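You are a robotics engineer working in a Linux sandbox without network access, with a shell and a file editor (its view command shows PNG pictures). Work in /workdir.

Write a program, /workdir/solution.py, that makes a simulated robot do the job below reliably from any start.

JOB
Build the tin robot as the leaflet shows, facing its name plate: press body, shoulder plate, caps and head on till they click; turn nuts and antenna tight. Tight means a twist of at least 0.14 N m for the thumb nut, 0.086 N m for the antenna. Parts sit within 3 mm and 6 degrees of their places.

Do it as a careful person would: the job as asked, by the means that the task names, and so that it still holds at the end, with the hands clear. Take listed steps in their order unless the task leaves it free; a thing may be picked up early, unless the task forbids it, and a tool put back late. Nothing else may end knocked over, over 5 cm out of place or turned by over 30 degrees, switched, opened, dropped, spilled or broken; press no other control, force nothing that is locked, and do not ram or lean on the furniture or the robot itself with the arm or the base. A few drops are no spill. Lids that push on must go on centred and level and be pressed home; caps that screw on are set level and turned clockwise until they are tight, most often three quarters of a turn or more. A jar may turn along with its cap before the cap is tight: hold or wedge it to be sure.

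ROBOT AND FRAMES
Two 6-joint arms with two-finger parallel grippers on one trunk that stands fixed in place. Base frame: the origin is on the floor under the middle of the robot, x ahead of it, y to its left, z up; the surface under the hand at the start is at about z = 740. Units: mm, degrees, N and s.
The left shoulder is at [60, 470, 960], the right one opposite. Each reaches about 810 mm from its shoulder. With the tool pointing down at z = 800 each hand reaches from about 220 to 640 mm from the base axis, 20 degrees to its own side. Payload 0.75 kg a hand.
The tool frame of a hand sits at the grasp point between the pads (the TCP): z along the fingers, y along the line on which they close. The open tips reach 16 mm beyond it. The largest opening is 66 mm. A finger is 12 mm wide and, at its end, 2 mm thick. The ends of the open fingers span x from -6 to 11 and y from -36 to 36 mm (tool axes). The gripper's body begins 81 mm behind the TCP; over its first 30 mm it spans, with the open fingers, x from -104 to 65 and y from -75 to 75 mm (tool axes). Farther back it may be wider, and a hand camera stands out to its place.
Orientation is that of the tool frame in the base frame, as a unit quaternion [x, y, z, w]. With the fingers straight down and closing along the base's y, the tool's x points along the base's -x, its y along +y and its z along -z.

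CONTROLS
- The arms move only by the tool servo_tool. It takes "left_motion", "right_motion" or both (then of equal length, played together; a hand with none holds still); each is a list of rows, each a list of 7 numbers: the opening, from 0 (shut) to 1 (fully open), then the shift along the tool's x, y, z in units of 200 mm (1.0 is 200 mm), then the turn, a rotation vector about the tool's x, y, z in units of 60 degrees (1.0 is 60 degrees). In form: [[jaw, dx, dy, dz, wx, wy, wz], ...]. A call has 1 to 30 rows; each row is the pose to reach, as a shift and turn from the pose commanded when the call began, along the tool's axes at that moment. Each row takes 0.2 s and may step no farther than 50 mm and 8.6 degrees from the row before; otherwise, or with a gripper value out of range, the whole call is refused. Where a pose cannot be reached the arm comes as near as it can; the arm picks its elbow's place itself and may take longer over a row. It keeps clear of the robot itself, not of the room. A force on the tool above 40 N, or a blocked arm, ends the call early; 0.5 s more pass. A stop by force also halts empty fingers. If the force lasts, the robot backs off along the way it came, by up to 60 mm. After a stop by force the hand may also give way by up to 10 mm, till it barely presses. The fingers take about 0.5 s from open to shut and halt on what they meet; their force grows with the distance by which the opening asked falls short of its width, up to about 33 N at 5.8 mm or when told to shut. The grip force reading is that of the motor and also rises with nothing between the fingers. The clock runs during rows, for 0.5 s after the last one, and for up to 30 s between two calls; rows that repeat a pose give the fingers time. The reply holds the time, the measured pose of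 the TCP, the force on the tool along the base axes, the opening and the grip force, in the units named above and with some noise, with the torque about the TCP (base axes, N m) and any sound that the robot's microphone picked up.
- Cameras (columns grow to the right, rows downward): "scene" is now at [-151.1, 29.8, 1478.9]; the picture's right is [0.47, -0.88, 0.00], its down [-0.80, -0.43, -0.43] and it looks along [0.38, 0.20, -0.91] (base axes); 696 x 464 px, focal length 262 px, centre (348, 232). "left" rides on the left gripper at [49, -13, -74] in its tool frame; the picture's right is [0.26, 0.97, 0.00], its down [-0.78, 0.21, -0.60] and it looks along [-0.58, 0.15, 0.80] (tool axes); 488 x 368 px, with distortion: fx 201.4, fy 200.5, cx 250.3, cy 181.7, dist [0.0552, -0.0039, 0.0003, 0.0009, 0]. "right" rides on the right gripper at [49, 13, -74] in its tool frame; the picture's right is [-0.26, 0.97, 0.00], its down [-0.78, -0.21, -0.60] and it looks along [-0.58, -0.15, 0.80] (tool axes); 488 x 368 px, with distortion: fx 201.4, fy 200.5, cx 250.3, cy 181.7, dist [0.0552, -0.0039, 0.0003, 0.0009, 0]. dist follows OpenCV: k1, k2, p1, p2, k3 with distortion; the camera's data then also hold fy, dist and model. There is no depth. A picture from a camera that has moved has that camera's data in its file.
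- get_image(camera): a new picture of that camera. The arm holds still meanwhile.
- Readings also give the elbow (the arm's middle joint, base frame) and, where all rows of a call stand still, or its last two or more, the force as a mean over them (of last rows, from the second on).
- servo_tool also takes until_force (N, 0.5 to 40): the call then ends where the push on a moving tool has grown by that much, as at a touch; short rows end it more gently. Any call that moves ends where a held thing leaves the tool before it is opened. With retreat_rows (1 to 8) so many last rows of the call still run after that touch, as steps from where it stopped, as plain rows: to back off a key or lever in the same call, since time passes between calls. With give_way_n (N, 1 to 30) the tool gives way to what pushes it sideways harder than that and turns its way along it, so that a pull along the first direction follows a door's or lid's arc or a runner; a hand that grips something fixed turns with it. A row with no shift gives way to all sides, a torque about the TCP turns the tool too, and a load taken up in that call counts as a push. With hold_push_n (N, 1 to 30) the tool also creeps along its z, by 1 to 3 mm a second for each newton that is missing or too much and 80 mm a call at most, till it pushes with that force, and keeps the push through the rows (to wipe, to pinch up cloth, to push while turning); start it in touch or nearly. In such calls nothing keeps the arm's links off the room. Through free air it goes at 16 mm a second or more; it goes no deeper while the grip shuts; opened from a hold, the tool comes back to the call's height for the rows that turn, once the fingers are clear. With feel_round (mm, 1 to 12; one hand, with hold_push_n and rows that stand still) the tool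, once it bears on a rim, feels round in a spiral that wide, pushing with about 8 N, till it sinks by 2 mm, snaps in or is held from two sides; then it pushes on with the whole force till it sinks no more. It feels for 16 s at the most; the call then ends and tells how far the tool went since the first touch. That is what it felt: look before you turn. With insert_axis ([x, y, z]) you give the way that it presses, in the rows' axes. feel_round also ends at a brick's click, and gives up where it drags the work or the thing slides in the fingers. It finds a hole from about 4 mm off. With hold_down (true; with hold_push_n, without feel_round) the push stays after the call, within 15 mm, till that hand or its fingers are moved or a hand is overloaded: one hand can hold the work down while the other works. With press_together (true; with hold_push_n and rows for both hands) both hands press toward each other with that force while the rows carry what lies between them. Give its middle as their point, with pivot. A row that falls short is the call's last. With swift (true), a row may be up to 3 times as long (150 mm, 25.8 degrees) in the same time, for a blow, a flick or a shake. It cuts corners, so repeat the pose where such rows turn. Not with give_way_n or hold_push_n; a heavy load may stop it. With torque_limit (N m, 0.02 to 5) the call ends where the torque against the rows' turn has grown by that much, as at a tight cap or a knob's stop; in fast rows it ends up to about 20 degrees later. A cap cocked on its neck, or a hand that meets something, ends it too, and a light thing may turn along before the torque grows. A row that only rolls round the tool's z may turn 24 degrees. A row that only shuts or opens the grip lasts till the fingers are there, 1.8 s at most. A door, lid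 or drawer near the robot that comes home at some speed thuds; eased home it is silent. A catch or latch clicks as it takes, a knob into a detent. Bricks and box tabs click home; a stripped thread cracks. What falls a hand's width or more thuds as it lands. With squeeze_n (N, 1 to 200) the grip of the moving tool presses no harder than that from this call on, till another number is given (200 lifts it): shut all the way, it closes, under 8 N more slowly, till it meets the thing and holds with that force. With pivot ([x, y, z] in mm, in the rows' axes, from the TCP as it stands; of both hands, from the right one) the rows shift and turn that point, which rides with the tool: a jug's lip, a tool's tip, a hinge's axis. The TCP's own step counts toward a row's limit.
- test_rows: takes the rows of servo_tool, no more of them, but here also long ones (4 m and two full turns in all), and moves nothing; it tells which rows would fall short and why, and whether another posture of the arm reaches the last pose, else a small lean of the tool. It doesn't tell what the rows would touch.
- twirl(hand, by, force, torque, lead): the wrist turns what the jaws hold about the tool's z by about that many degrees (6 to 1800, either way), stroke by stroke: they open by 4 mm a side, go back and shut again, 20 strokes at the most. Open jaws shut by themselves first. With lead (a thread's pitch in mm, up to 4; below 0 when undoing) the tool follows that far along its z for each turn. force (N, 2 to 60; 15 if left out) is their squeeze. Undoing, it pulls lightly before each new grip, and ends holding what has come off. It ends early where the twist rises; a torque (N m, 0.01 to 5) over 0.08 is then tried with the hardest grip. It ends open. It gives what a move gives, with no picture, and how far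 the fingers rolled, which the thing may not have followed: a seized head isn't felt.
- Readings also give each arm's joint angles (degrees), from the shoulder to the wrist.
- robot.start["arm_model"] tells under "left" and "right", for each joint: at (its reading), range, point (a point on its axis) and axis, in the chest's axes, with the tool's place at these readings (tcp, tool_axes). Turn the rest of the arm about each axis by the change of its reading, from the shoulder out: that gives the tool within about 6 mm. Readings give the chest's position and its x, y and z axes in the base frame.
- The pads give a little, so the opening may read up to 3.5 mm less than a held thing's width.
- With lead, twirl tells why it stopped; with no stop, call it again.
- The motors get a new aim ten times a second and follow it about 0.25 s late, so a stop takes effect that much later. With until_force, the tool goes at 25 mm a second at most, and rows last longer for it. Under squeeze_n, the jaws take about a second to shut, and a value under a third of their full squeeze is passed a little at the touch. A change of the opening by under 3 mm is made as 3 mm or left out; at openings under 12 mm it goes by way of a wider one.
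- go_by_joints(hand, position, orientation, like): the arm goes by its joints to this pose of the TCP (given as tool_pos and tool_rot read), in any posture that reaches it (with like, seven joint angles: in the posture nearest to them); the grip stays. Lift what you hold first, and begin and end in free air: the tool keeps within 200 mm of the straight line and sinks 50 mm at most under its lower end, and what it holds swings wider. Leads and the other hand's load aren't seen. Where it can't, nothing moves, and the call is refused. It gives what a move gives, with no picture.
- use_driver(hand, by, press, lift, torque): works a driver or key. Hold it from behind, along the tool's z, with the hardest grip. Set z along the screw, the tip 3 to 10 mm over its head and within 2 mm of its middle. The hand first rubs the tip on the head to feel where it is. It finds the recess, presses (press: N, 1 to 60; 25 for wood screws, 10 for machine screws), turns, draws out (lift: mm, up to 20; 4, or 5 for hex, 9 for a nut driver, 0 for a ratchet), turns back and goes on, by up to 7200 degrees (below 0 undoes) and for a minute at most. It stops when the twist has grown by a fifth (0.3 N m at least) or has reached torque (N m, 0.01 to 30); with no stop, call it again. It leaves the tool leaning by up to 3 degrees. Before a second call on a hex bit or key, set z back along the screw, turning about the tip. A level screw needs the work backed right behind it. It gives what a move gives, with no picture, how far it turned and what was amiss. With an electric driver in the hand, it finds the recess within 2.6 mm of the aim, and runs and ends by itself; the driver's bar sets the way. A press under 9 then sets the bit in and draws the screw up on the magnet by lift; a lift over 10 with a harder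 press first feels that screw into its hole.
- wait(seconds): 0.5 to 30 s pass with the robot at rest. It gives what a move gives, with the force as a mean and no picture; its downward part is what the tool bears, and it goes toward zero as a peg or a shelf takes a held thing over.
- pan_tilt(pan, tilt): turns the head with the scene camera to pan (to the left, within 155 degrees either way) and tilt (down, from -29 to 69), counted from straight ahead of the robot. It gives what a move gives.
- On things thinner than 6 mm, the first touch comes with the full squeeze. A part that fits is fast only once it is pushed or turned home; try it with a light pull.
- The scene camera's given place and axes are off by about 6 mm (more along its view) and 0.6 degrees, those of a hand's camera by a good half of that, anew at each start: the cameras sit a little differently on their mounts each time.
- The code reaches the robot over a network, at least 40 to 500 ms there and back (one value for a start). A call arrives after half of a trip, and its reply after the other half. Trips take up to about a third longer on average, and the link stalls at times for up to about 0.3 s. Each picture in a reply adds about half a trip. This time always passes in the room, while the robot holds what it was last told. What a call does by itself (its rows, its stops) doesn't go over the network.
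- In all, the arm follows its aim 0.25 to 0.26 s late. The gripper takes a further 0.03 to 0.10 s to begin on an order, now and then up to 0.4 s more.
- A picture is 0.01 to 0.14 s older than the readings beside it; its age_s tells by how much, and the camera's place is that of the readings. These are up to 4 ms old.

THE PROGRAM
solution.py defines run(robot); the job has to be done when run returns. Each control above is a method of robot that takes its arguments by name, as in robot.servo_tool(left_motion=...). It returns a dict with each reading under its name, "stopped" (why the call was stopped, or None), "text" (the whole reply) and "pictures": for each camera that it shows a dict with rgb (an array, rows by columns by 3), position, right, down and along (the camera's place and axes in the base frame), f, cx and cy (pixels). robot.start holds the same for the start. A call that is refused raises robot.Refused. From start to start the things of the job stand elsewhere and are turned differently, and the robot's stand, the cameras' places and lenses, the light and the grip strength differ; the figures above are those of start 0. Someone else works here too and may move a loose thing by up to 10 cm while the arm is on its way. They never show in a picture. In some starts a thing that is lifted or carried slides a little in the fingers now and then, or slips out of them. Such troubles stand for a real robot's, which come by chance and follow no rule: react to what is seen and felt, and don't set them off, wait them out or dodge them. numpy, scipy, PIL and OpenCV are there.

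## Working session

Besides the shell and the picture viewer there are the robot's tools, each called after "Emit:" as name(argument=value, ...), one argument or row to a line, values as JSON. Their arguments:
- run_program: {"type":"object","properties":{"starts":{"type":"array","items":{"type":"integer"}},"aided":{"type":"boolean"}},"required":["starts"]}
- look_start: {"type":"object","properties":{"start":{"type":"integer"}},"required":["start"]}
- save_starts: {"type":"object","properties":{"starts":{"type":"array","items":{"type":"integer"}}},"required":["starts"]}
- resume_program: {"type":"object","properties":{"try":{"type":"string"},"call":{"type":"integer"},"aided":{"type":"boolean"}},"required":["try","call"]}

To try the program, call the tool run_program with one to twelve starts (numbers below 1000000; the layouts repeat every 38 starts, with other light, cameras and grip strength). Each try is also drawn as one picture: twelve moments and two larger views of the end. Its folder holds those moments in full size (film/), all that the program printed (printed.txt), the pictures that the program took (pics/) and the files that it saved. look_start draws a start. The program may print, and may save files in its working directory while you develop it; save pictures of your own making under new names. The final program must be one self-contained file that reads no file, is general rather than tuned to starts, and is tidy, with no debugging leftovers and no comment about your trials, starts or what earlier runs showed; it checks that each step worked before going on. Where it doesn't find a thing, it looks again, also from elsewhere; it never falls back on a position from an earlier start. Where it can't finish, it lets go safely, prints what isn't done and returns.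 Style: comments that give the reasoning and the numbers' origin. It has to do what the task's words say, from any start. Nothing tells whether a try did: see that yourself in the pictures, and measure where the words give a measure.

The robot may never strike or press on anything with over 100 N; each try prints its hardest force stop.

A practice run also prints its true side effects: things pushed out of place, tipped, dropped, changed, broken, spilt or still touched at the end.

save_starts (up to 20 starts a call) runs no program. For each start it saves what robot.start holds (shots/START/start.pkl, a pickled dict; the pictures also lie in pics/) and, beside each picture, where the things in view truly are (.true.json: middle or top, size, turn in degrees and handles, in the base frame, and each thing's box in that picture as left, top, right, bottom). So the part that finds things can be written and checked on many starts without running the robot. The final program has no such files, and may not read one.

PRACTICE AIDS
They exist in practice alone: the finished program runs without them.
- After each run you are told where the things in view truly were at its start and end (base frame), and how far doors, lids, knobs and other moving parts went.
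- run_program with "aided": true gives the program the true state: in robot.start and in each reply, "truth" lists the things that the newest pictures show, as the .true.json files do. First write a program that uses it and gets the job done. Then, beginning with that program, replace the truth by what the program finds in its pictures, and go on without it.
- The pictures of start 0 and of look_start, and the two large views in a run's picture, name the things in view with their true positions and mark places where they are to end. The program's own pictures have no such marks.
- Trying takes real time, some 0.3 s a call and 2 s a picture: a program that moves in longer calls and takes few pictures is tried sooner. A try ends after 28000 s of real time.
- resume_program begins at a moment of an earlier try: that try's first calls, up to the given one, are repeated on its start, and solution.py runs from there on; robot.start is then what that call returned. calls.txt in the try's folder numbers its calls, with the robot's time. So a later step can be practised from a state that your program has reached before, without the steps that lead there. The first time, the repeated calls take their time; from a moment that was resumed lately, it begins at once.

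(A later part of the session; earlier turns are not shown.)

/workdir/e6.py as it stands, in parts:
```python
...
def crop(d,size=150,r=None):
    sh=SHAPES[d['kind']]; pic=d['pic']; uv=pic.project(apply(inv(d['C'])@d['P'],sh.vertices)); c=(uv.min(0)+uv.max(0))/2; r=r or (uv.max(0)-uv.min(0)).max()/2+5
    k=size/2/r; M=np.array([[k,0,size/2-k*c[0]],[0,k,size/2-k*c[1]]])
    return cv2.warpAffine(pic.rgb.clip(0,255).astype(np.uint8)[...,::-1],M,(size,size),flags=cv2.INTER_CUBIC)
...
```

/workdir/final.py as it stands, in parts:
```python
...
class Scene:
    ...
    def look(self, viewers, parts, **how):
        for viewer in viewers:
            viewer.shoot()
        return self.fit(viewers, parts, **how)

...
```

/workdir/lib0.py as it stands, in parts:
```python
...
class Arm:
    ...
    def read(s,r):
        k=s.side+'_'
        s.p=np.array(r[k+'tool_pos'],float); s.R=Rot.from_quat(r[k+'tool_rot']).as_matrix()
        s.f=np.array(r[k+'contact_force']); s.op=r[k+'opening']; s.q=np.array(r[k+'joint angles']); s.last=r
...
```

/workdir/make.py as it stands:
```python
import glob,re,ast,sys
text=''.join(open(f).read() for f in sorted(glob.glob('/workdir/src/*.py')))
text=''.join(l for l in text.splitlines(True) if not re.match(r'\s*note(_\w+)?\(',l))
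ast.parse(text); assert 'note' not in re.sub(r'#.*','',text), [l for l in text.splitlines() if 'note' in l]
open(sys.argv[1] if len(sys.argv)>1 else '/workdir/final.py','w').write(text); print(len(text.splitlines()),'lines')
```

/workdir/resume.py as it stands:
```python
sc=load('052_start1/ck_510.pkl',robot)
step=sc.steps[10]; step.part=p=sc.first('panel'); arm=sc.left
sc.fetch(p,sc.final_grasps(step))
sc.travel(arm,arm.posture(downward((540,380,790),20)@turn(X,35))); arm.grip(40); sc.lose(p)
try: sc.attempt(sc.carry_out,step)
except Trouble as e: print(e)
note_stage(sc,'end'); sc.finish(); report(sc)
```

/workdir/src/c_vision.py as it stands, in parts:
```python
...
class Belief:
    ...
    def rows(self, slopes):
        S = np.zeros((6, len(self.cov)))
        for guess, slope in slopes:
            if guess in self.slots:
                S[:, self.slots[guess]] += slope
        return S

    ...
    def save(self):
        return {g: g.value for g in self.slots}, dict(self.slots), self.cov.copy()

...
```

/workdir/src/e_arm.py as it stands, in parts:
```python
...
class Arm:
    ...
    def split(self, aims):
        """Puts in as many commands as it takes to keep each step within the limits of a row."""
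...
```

```bash
cd /workdir && cat src/j_job.py && grep -n "^# ---" -A2 src/*.py | grep -v "^--" | grep -v "# -----" | head -60
```

```text
# ---------------------------------------------------------------------------
# The job: the leaflet's steps in turn, each tried again from a fresh look when it fails.
# ---------------------------------------------------------------------------

class Job(Builder):
    TRIES = 9

    def open_step(self):
        return next((step for step in self.steps if not step.done), None)

    def choose(self, step):
        """The nearest loose part for the step, after a look at the table."""
        kin = [part for part in self.kit if part.kind == step.kind and not part.built]
        self.take_stock([])
        if not any(part in self.parts for part in kin):
            self.take_stock([part.root for part in kin])
        if not any(part in self.parts for part in kin):
            # What fell may be propped up against something, in a way that no draft explains.
            for point in sorted(self.puzzles, key=lambda point: np.linalg.norm(point - kin[0].root.whence))[:2]:
                self.shove(point, min(kin[0].shape.radius, 40))
            raise Trouble('the %s was not found' % step.kind)
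        return min((part for part in kin if part in self.parts), key=lambda part: np.linalg.norm(part.centre - self.left.linkage.shoulder))

    def set_up(self):
        self.take_stock(self.kit)
        if not self.built('stand').guess:
            raise Trouble('the stand was not found')
        self.prepare_site()
        note_stage(self, 'set up')

    def carry_out(self, step):
        """Takes up the step where the last attempt left it."""
        arm, viewers = self.left, []
        if step.begun:
            self.check_stand()
        step.begun = True
        if arm.held and arm.held is not step.part:
            self.put_away(arm)
        if not (step.part and step.part.built):
            if not arm.held:
                step.part = self.choose(step)
                self.fetch(step.part, self.final_grasps(step))
                arm.clicked = False
                note_stage(self, 'held ' + step.kind)
                if arm.thudded:
                    raise Trouble('something was heard to fall')
            viewers = self.put_on(step)
            if step.finish == 'press':
                self.press(step, self.tool_at(step, 0, self.lead))
            if step.finish == 'screw':
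                self.seat(step, [0.3, 0.3, 1, 0.3, 0.3, 1], step.stop)
            else:
                self.leave(step)
        elif step.finish == 'screw':
            if not (self.hover(step) and self.locate(step, [arm])):
                self.look_for(step)
                if not self.hover(step):
                    raise Trouble('the left hand can not get at the %s again' % step.kind)
            self.take_hold(step)
        if step.finish == 'press' and not arm.clicked:
            viewers = []
            self.push_home(step)
        if step.finish == 'screw':
            self.screw(step)
        elif not self.verify(step, viewers):
            self.look_for(step)
        self.park(self.right)
        step.done = True
        note_stage(self, 'done ' + step.kind)

    def look_for(self, step):
        """The part is not seen in its place. If it isn't on the table either, the light has hidden it."""
        part = step.part
        part.built = False
        self.lose(part)
        self.take_stock([part])
        if part.guess:
            step.done = False
            raise Trouble('the %s has fallen off' % part.kind)
        print('The %s is not clearly seen in its place, but it is nowhere else.' % part.kind)
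        self.seat(step, [0.7, 0.7, 1.5, 0.7, 0.7, 2.5])

    def straighten(self):
        """Tightening the antenna swings the head round in its neck; the arms have as much play, and the key works out."""
        for step in reversed(self.steps):
            if step.kind in (*SWINGING, 'key'):
                self.belief.loosen(step.part.guess, [0.7, 0.7, 0.7, 1, 1, 3])
                if not self.verify(step, []) and not step.finish:
                    self.look_for(step)

    def audit(self):
        """Looks the robot over from round about, for what sits loosely on it may have been knocked off."""
        self.check_stand()
        loose, best = [step for step in self.steps if step.done and not step.finish], {}
        parts = [part for part in self.kit if part.built]
        for arm, yaws in product(self.arms, ((-60, -40, -80), (0, 15, -15), (60, 40, 80))):
            q = self.viewpoint(arm, np.mean([part.centre for part in parts], axis=0), yaws, (30, 45, 15))
            if loose and q is not None and not arm.held:
                self.park(arm.other)
                self.travel(arm, q, Arm.FULL)
                for step in loose:
                    self.belief.loosen(step.part.guess, [0.4, 0.4, 0.1, 0.1, 0.1, 0.5])
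                found = self.look([arm], parts, reaches=(8, 4, 2), search=24)
                best.update({step: max(found[step.part], best.get(step, 0)) for step in loose
                             if self.robot_seen and self.seen[step.part] >= 20})
        note('audit', {step.kind: round(share, 2) for step, share in best.items()})
        for step in loose:
            if not (self.verify(step, []) if step.kind == 'key' else best.get(step, 1) > FOUND):
                self.look_for(step)
        self.left.thudded = self.right.thudded = False

    def advance(self):
        """Does the first step that is still open. Returns False if there is none, and a last look finds all in order."""
        step = self.open_step()
        if step is None or self.left.thudded:
            self.audit()
        if step is None:
            self.straighten()
        else:
            self.carry_out(step)
        return step is not None

    def back_off(self, arm):
        """Draws an empty hand out from between things, along its fingers if it can."""
        if arm.jaw < arm.opening + 2:
            arm.grip(arm.opening + 12)
        if self.gaps(arm, arm.balls(), self.obstacles()).min() < 15:
            for T in (arm.T @ shift(0, 0, -35), raised(arm.T, 35)):
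                if arm.posture(T, arm.q, 0.5) is not None:
                    arm.glide(T, step=10)
                    break

    def recover(self, thorough):
        """Brings both hands into free air, empty. What came from the rack can't stand, so it is kept at first."""
        step = self.open_step()
        for arm in self.arms:
            part, feeding = arm.held, False
            if part and step and part is step.part and self.built('stand').guess:
                distance, error = self.whereabouts(step)
                feeding = distance < step.gates[0] + self.HOVER + 3 and np.linalg.norm(error[:3]) < 15
            if part and self.empty(arm):
                # What left the fingers over its pins has most likely slid down them; that is checked later.
                if feeding:
                    self.seat(step, [0.7, 0.7, 1.5, 0.7, 0.7, 2.5], step.stop * (step.finish == 'screw'))
                else:
                    self.lose(part)
            elif part and arm.stops > 1:
                # A load that keeps the arm from moving has caught on something.
                self.lose(part)
            if not arm.held:
                self.back_off(arm)
            elif feeding:
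                self.draw_out(step)
        for arm in self.arms:
            if arm.held and (thorough or arm.held.kind not in RACKED):
                self.put_away(arm)

    def check_stand(self):
        """A mishap may have shifted the stand, so an empty hand's camera measures it anew."""
        stand = self.built('stand')
        if not stand.guess:
            self.take_stock([stand])
        if not stand.guess:
            raise Trouble('the stand was not found')
        for arm in self.arms:
            q = None if arm.held else self.viewpoint(arm, stand.centre, (0, 25, -25, 50, -50), (25, 12, 40))
            if q is not None:
                self.park(arm.other)
                self.travel(arm, q, Arm.FULL)
                self.belief.loosen(stand.guess, [3, 3, 0, 0, 0, 3])
                self.sight(arm, stand, 24)
                return

    def attempt(self, action):
        for tries in range(self.TRIES):
            try:
                if tries:
                    self.recover(tries % 3 == 0)
                return action()
            except (Trouble, ArithmeticError, LookupError, StopIteration, ValueError) as trouble:
                print('Trouble: %s.' % trouble)
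                note_error(trouble)
                note_stage(self, 'TROUBLE %s' % trouble)
        raise Trouble('it failed %d times over' % self.TRIES)

    def finish(self):
        self.recover(True)
        for arm in self.arms:
            self.park(arm)

    def run(self):
        try:
            self.attempt(self.set_up)
            if all(self.attempt(self.advance) for _ in range(2 * len(self.steps))):
                raise Trouble('parts keep falling off')
            print('The robot is built.')
        except Trouble as trouble:
            left = [step.kind for step in self.steps if not step.done] or ['the last check']
            print('Giving up, as %s. Not done: %s.' % (trouble, ', '.join(left)))
        try:
            self.attempt(self.finish)
        except Trouble:
            print('The hands could not be taken clear.')


def run(robot):
    Job(robot).run()
src/a_geom.py-15-# Poses: 4 x 4 matrices in mm; angles in degrees unless a name says otherwise.
src/a_geom.py-17-
src/a_geom.py-18-X, Y, Z = np.eye(3)
src/a_geom.py-88-# Shapes: a part is a union of convex solids, with flat marks on their faces.
src/a_geom.py-90-
src/a_geom.py-91-def circle(r, n=24):
src/b_parts.py-4-# The parts, as measured in close pictures. Each frame has its origin in the
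src/b_parts.py-5-# middle of the part's bottom, z up, the robot's front toward -y and its key
src/b_parts.py-8-
src/b_parts.py-9-TABLE, RED, BLUE, YELLOW, ORANGE, BLACK, STEEL, CREAM, WOOD, HOLE, FINGER = range(11)
src/c_vision.py-4-# Pictures and colours.
src/c_vision.py-6-
src/c_vision.py-7-def ramp(x, zero, one):
src/c_vision.py-97-# Fitting shapes to pictures. Every pose that is not known exactly is a Guess
src/c_vision.py-98-# in a Belief; a Sighting ties a shape to a picture through a chain of
src/c_vision.py-101-
src/c_vision.py-102-class Guess:
src/d_kin.py-4-# The arm's geometry, and how its true pose differs from its readings.
src/d_kin.py-6-
src/d_kin.py-7-class Linkage:
src/e_arm.py-4-# Moving an arm. Targets are true poses of the tool; the commands lead them by
src/e_arm.py-5-# the joints' sag and friction.
src/e_arm.py-7-
src/e_arm.py-8-class Trouble(Exception):
src/f_scene.py-4-# What the program knows of the table, and how the arms move over it.
src/f_scene.py-6-
src/f_scene.py-7-def downward(point, yaw=0.0, pitch=0.0):
src/g_find.py-4-# Finding the parts: the scene camera shows where something lies, and a hand's camera what it is.
src/g_find.py-6-
src/g_find.py-7-def grown(mask, by):
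src/h_handle.py-4-# Picking parts up and setting them down, till the left hand holds one as it is to go on.
src/h_handle.py-6-
src/h_handle.py-7-PAD = np.array([3.0, 0.0, 12.2])    # The middle of the pads in the tool's axes, 4 mm from the fingertips.
src/i_build.py-4-# Building: the left hand puts each part on while the right hand's camera watches from the side.
src/i_build.py-6-
src/i_build.py-7-class Step:
src/j_job.py-4-# The job: the leaflet's steps in turn, each tried again from a fresh look when it fails.
src/j_job.py-6-
src/j_job.py-7-class Job(Builder):
```

```bash
cd /workdir && python - <<'EOF'
doc='''"""Builds the tin robot on its stand, as the leaflet shows it.

The scene camera finds what lies on the table, and the hands' cameras fit each part's shape to it.
The left hand takes the parts in the leaflet's order, regrasping them where they lie the wrong way,
and sets them on while the right hand's camera watches from the side, since the arms' readings are
some millimetres and degrees off. Each press has to click, each thread has to reach its torque, and
each part has to be seen in its place; a step that fails is taken up again from a fresh look.
"""

'''
s=open('src/a_geom.py').read()
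if not s.startswith('"""'):
    open('src/a_geom.py','w').write(doc+s)
EOF
python make.py && python -m py_compile final.py && grep -n -E "note|open\(|truth|pickle|imwrite|\.save\(|trial|start [0-9]|earlier run|debug|TODO|layout" final.py; python -m pyflakes final.py 2>&1 | head; grep -n "print(" final.py; cp final.py solution.py; wc solution.py; awk 'length>140' final.py | wc -l
```

```text
3208 lines
1212:        start, fingers, fits = self.belief.save(), self.fingers(arm, arm, 1.0), []
1219:            fits.append((sum(finger.support for finger in fingers), self.belief.save()))
1265:        saved = self.belief.save()
1272:            saved = self.belief.save()
1694:        part, saved = kin[0], self.belief.save()
1715:        start, ways, scores = self.belief.save(), [part.links, part.links + [turn(Z, 180)]], []
2135:        start = self.belief.save()
2221:        start, results = self.belief.save(), []
2228:            results.append((self.fit(viewers, [part, *beside], (8, 4, 2))[part], self.belief.save()))
2813:        start, before, results = self.belief.save(), self.whereabouts(step)[0], []
2819:            results.append((self.fit(viewers, [part] + others, (8, 4, 2))[part], self.belief.save()))
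python3.13: No module named pyflakes
2892:            print('The %s could not be set quite in its place.' % step.kind)
3084:        print('The %s is not clearly seen in its place, but it is nowhere else.' % part.kind)
3184:                print('Trouble: %s.' % trouble)
3197:            print('The robot is built.')
3200:            print('Giving up, as %s. Not done: %s.' % (trouble, ', '.join(left)))
3204:            print('The hands could not be taken clear.')
  3208  22011 172254 solution.py
2
```

Emit:
run_program(
  starts=[200,201,202],
  aided=false,
)

```text
start 200: the program ran to its end; ended at 1802 s after 979 calls; force stops 0; side effects: none; picture: runs/074_start200/film.png
truly, at the start (base frame, mm): robot stand middle [459.0, -52.0, 790.0], turned -91.0 degrees; robot foot middle [268.0, -74.0, 748.0], turned -170.0 degrees; robot leg middle [341.0, -223.0, 763.0], turned -147.0 degrees; robot foot middle [341.0, -29.0, 748.0], turned -137.0 degrees; robot leg middle [278.0, 341.0, 763.0], turned -67.0 degrees; hip plate middle [372.0, 140.0, 745.0], turned 125.0 degrees; spring motor middle [326.0, 414.0, 757.0], turned -7.0 degrees; chest panel middle [575.0, 269.0, 761.0], turned -97.0 degrees; winding key middle [565.0, 196.0, 763.0], turned -97.0 degrees; robot arm middle [567.0, -251.0, 748.0], turned -105.0 degrees; robot arm middle [425.0, -550.0, 748.0], turned -52.0 degrees; neck ring middle [498.0, 112.0, 745.0], turned -174.0 degrees; crown disc middle [571.0, -170.0, 745.0], turned -11.0 degrees; thumb nut middle [639.0, 374.0, 747.0], turned -89.0 degrees; thumb nut middle [342.0, 272.0, 747.0], turned 68.0 degrees; robot body middle [444.0, 276.0, 768.0], turned -140.0 degrees
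truly, at the end (base frame, mm): robot stand middle [383.0, 196.0, 790.0], turned -66.0 degrees; robot foot middle [387.0, 173.0, 764.0], turned -66.0 degrees; robot leg middle [398.0, 178.0, 795.0], turned -167.0 degrees; robot foot middle [369.0, 214.0, 764.0], turned -66.0 degrees; robot leg middle [380.0, 219.0, 795.0], turned -137.0 degrees; hip plate middle [389.0, 198.0, 823.0], turned 113.0 degrees; chest panel middle [370.0, 189.0, 869.0], turned -67.0 degrees; winding key middle [408.0, 166.0, 869.0], turned -67.0 degrees; robot arm middle [339.0, 232.0, 909.0], turned -67.0 degrees; robot arm middle [378.0, 138.0, 909.0], turned -67.0 degrees; neck ring middle [389.0, 198.0, 906.0], turned 132.0 degrees; crown disc middle [389.0, 198.0, 955.0], turned -53.0 degrees; robot body middle [389.0, 198.0, 859.0], turned -67.0 degrees; shoulder plate middle [389.0, 198.0, 907.0], turned -67.0 degrees; shoulder cap middle [409.0, 151.0, 925.0], turned -63.0 degrees; shoulder cap middle [369.0, 245.0, 925.0], turned -20.0 degrees
The robot is built.

start 201: the program ran to its end; ended at 2167 s after 978 calls; force stops 0; side effects: none; picture: runs/074_start201/film.png
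truly, at the start (base frame, mm): robot stand middle [514.0, 200.0, 790.0], turned -90.0 degrees; robot foot middle [384.0, 297.0, 748.0], turned 74.0 degrees; robot leg middle [411.0, 233.0, 763.0], turned 122.0 degrees; robot foot middle [355.0, 452.0, 748.0], turned 134.0 degrees; robot leg middle [309.0, 302.0, 763.0], turned -78.0 degrees; hip plate middle [475.0, 398.0, 745.0], turned -58.0 degrees; spring motor middle [602.0, 591.0, 757.0], turned 166.0 degrees; chest panel middle [591.0, 460.0, 761.0], turned -75.0 degrees; winding key middle [610.0, 388.0, 763.0], turned -75.0 degrees; robot arm middle [448.0, -81.0, 748.0], turned -54.0 degrees; robot arm middle [324.0, -236.0, 748.0], turned 12.0 degrees; neck ring middle [551.0, -39.0, 745.0], turned -140.0 degrees; crown disc middle [435.0, -249.0, 745.0], turned 138.0 degrees; thumb nut middle [626.0, 250.0, 747.0], turned -170.0 degrees; thumb nut middle [638.0, 187.0, 747.0], turned -12.0 degrees; robot body middle [474.0, 602.0, 768.0], turned -135.0 degrees
truly, at the end (base frame, mm): robot stand middle [407.0, 245.0, 790.0], turned -18.0 degrees; robot foot middle [427.0, 233.0, 764.0], turned -18.0 degrees; robot leg middle [430.0, 244.0, 795.0], turned 174.0 degrees; robot foot middle [385.0, 246.0, 764.0], turned -18.0 degrees; robot leg middle [388.0, 257.0, 795.0], turned -96.0 degrees; hip plate middle [409.0, 250.0, 823.0], turned -18.0 degrees; chest panel middle [402.0, 230.0, 869.0], turned -18.0 degrees; winding key middle [445.0, 242.0, 869.0], turned -19.0 degrees; robot arm middle [350.0, 233.0, 909.0], turned -18.0 degrees; robot arm middle [447.0, 203.0, 909.0], turned -17.0 degrees; neck ring middle [408.0, 250.0, 906.0], turned -156.0 degrees; crown disc middle [408.0, 250.0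, 955.0], turned 138.0 degrees; robot body middle [409.0, 250.0, 859.0], turned -18.0 degrees; shoulder plate middle [409.0, 250.0, 907.0], turned -18.0 degrees; shoulder cap middle [360.0, 266.0, 925.0], turned -7.0 degrees; shoulder cap middle [457.0, 235.0, 925.0], turned -108.0 degrees
The robot is built.

start 202: the program ran to its end; ended at 1688 s after 985 calls; force stops 1, the hardest at 41 N; side effects: none; picture: runs/074_start202/film.png
truly, at the start (base frame, mm): robot stand middle [420.0, -56.0, 790.0], turned -54.0 degrees; robot foot middle [580.0, 170.0, 748.0], turned -20.0 degrees; robot leg middle [635.0, 473.0, 763.0], turned 151.0 degrees; robot foot middle [342.0, 334.0, 748.0], turned -8.0 degrees; robot leg middle [603.0, 69.0, 763.0], turned 25.0 degrees; hip plate middle [414.0, 322.0, 745.0], turned -82.0 degrees; spring motor middle [325.0, 459.0, 757.0], turned -171.0 degrees; chest panel middle [602.0, 336.0, 761.0], turned -81.0 degrees; winding key middle [614.0, 263.0, 763.0], turned -81.0 degrees; robot arm middle [611.0, -18.0, 748.0], turned -166.0 degrees; robot arm middle [681.0, -218.0, 748.0], turned 136.0 degrees; neck ring middle [509.0, -265.0, 745.0], turned -66.0 degrees; crown disc middle [505.0, 156.0, 745.0], turned 159.0 degrees; thumb nut middle [618.0, 575.0, 747.0], turned -48.0 degrees; thumb nut middle [511.0, 80.0, 747.0], turned 173.0 degrees; robot body middle [333.0, 555.0, 768.0], turned -151.0 degrees
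truly, at the end (base frame, mm): robot stand middle [345.0, 206.0, 790.0], turned -63.0 degrees; robot foot middle [350.0, 184.0, 764.0], turned -63.0 degrees; robot leg middle [340.0, 228.0, 795.0], turned 41.0 degrees; robot foot middle [330.0, 223.0, 764.0], turned -63.0 degrees; robot leg middle [361.0, 189.0, 795.0], turned 84.0 degrees; hip plate middle [351.0, 209.0, 823.0], turned -63.0 degrees; chest panel middle [331.0, 199.0, 869.0], turned -63.0 degrees; winding key middle [371.0, 179.0, 869.0], turned -63.0 degrees; robot arm middle [298.0, 239.0, 909.0], turned -63.0 degrees; robot arm middle [344.0, 148.0, 909.0], turned -64.0 degrees; neck ring middle [350.0, 208.0, 906.0], turned -85.0 degrees; crown disc middle [351.0, 209.0, 955.0], turned 103.0 degrees; robot body middle [351.0, 209.0, 859.0], turned -63.0 degrees; shoulder plate middle [351.0, 209.0, 907.0], turned -63.0 degrees; shoulder cap middle [328.0, 254.0, 925.0], turned 171.0 degrees; shoulder cap middle [374.0, 163.0, 925.0], turned 104.0 degrees
Trouble: the left arm was stopped: stopped in row 8 (left hand): the force on the tool passed its limit at 41 N (the readings are from after the stop); the commanded pose is now the measured one.
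Trouble: the foot is not where it was.
Trouble: the ring can not be set down as it is held.
The robot is built.
```

```bash
cd /workdir && ls runs/074_start20*/ && cmp final.py solution.py && echo same
```

```text
runs/074_start200/:
calls.txt
film
film.png
pics
printed.txt
solution.py

runs/074_start201/:
calls.txt
film
film.png
pics
printed.txt
solution.py

runs/074_start202/:
calls.txt
film
film.png
pics
printed.txt
solution.py
same
```

View /workdir/runs/074_start200/film.png

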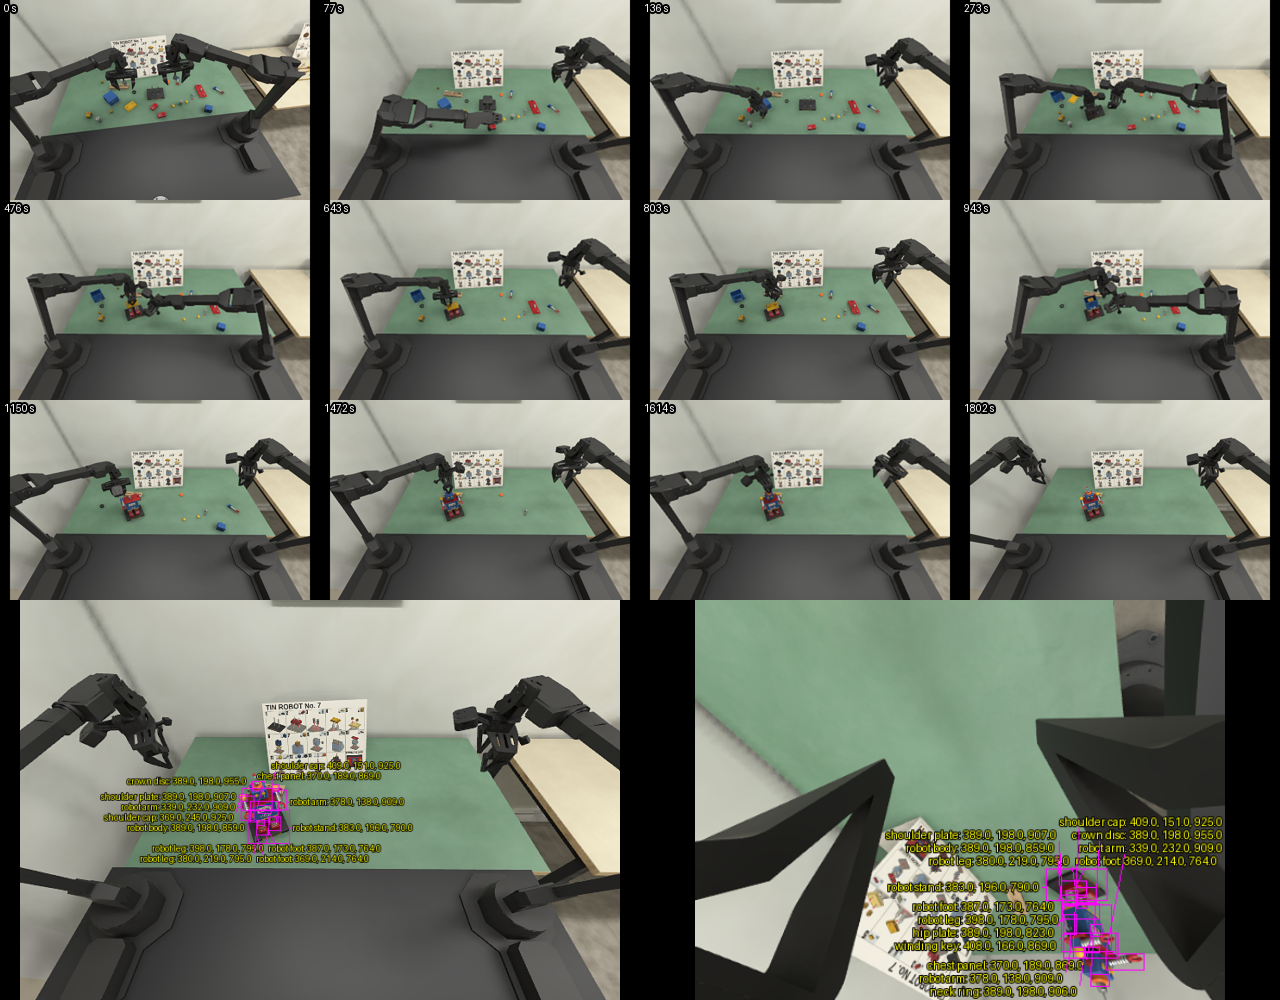

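```bash
cd /workdir && ls runs/074_start200/pics | tail -12; ls runs/074_start200/film; grep -n -i -E "twirl|click|thud|crack" runs/074_start200/calls.txt | cut -c1-260 | head -40; tail -3 runs/074_start200/calls.txt | cut -c1-300; grep -n "def screw" -A62 src/i_build.py
```

```text
987_left.json
987_left.png
989_left.json
989_left.png
992_left.json
992_left.png
995_right.json
995_right.png
997_right.json
997_right.png
999_right.json
999_right.png
00_0s.png
01_77s.png
02_136s.png
03_273s.png
04_476s.png
05_643s.png
06_803s.png
07_943s.png
08_1150s.png
09_1472s.png
10_1614s.png
11_1802s.png
977 1790.7 s servo_tool
978 1794.7 s go_by_joints
979 1802.4 s servo_tool
558:    def screw(self, step):
559-        """Runs the part down its thread in strokes of the wrist, then tightens it by the torque that is read."""
560-        arm = self.left
561-        width, sense, slipped, idle = arm.grasp.grip.width, arm.linkage.sign, False, 0
562-        arm.grip(width + 14)
563-        self.park(self.right)
564-        for _ in range(18):
565-            if not arm.sure:
566-                arm.regain_aim()
567-            arm.roll(-165 - sense * arm.aim[5], 23.5)
568-            if not self.follow_stand(step, 1.5):
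569-                raise Trouble('the stand is not where it was')
570-            # With the fingertips where its bottom began, the pads hold the part all the way down its thread.
571-            # The wrist's axis is near the pads' edge, where a part that gets tight may be squeezed out;
572-            # so on the last two turns it is taken nearer their middle.
573-            axis, last = self.goal(step), self.whereabouts(step)[0] < 1.8
574-            ahead = unit(np.cross(arm.T[:3, 1], -axis[:3, 2]))
575-            T = pose(apply(axis, [0, 0, step.stop + 16.2]), np.c_[ahead, np.cross(ahead, axis[:3, 2]), -axis[:3, 2]])
576-            T = T @ shift(-2.5 if slipped else -1.3 * last)
577-            arm.land(raised(T, 6), T, 2, free=False)
578-            arm.lean = np.zeros(6)
579-            # This squeeze holds twice the torque that ends a stroke, and slips before it harms the thread.
580-            arm.play([arm.command(arm.posture(T, None, 0.5), arm.lean)] * 3, 0, squeeze_n=round(380 / width))
581-            # A stop comes 0.25 s late, so the last strokes are slower.
582-            by, rate = (270, 9) if last else (300, 16)
583-            stopped = slipped or arm.roll(by, rate, torque_limit=0.08)
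584-            note('  stroke', self.whereabouts(step)[0], arm.T[:3, 3] - T[:3, 3], arm.opening, arm.q[5], arm.twist, stopped)
585-            if stopped and self.tighten(step):
586-                self.let_go(arm, width + 14, 40)
587-                if not self.follow_stand(step, 5):
588-                    self.check_stand()
589-                return
590-            slipped, idle = arm.opening < width - 3.5, idle + (last and not stopped)
591-            if idle > 4 and not slipped and step.kind == 'nut':
592-                # A nut that fell may stand upside down, which doesn't show. It then spins without taking the thread.
593-                if self.take_off(step):
594-                    self.lay(step.part, step.part.T @ shift(0, 0, step.part.shape.high[2]) @ UNDER)
595-                    raise Trouble('the nut does not take the thread')
596-                idle = 0
597-            arm.grip(width + 14)
598-        raise Trouble('the %s does not get tight' % step.kind)
599-
600-    def tighten(self, step):
601-        """The wrist's own friction reads as up to 0.08 N m, and the reading scatters by 0.03 N m."""
602-        arm, twists = self.left, []
603-        least = arm.grasp.grip.width - 3.5
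604-        if arm.opening > least:
605-            arm.grip(0, squeeze_n=200)
606-        while arm.opening > least:
607-            if len(twists) > 1 and np.mean(twists[-2:]) > step.torque + 0.12:
608-                return True
609-            if len(twists) == 9 or abs(arm.aim[5]) > 170:
610-                break
611-            arm.roll(3, 1.5)
612-            twists.append(arm.twist)
613-            note('  twist', arm.twist, arm.q[5], arm.aim[5], arm.opening)
614-        return False
615-
616-    def press(self, step, T):
617-        """Pushes harder and harder with the tool at T, till there is a click or the hand slides past the part's place.
618-
619-        Push fits take up to 25 N; the push stays under the 40 N at which the robot stops by itself."""
620-        arm = self.left
```

```bash
cd /workdir && cat > endview.py <<'EOF'
import sys,glob,re,os,json
import numpy as np
from PIL import Image,ImageDraw
out=sys.argv[1]; rows=[]
for d in sys.argv[2:]:
    pics=sorted(glob.glob(f'runs/{d}/pics/*.png'),key=lambda p:int(os.path.basename(p).split('_')[0]))
    pics=[p for p in pics if 'scene' not in p][-9:]
    ims=[]
    for p in pics:
        im=Image.open(p).convert('RGB'); a=np.asarray(im).astype(int)
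        blue=(a[...,2]>a[...,0]+35)&(a[...,2]>a[...,1]+15)
        if blue.sum()<30: cx,cy=244,184
        else:
            ys,xs=np.nonzero(blue); cx,cy=int(np.median(xs)),int(np.median(ys))
        c=im.crop((cx-85,cy-105,cx+85,cy+105)).resize((212,262),Image.LANCZOS)
        ImageDraw.Draw(c).text((2,2),d[-3:]+' '+os.path.basename(p)[:-4],fill=(255,255,0))
        ims.append(c)
    rows.append(ims)
W=Image.new('RGB',(212*9,262*len(rows)))
for j,r in enumerate(rows):
    for i,c in enumerate(r): W.paste(c,(212*i,262*j))
W.save(out)
EOF
python endview.py ev074.png 074_start200 074_start201 074_start202
```

```text
(no output)
```

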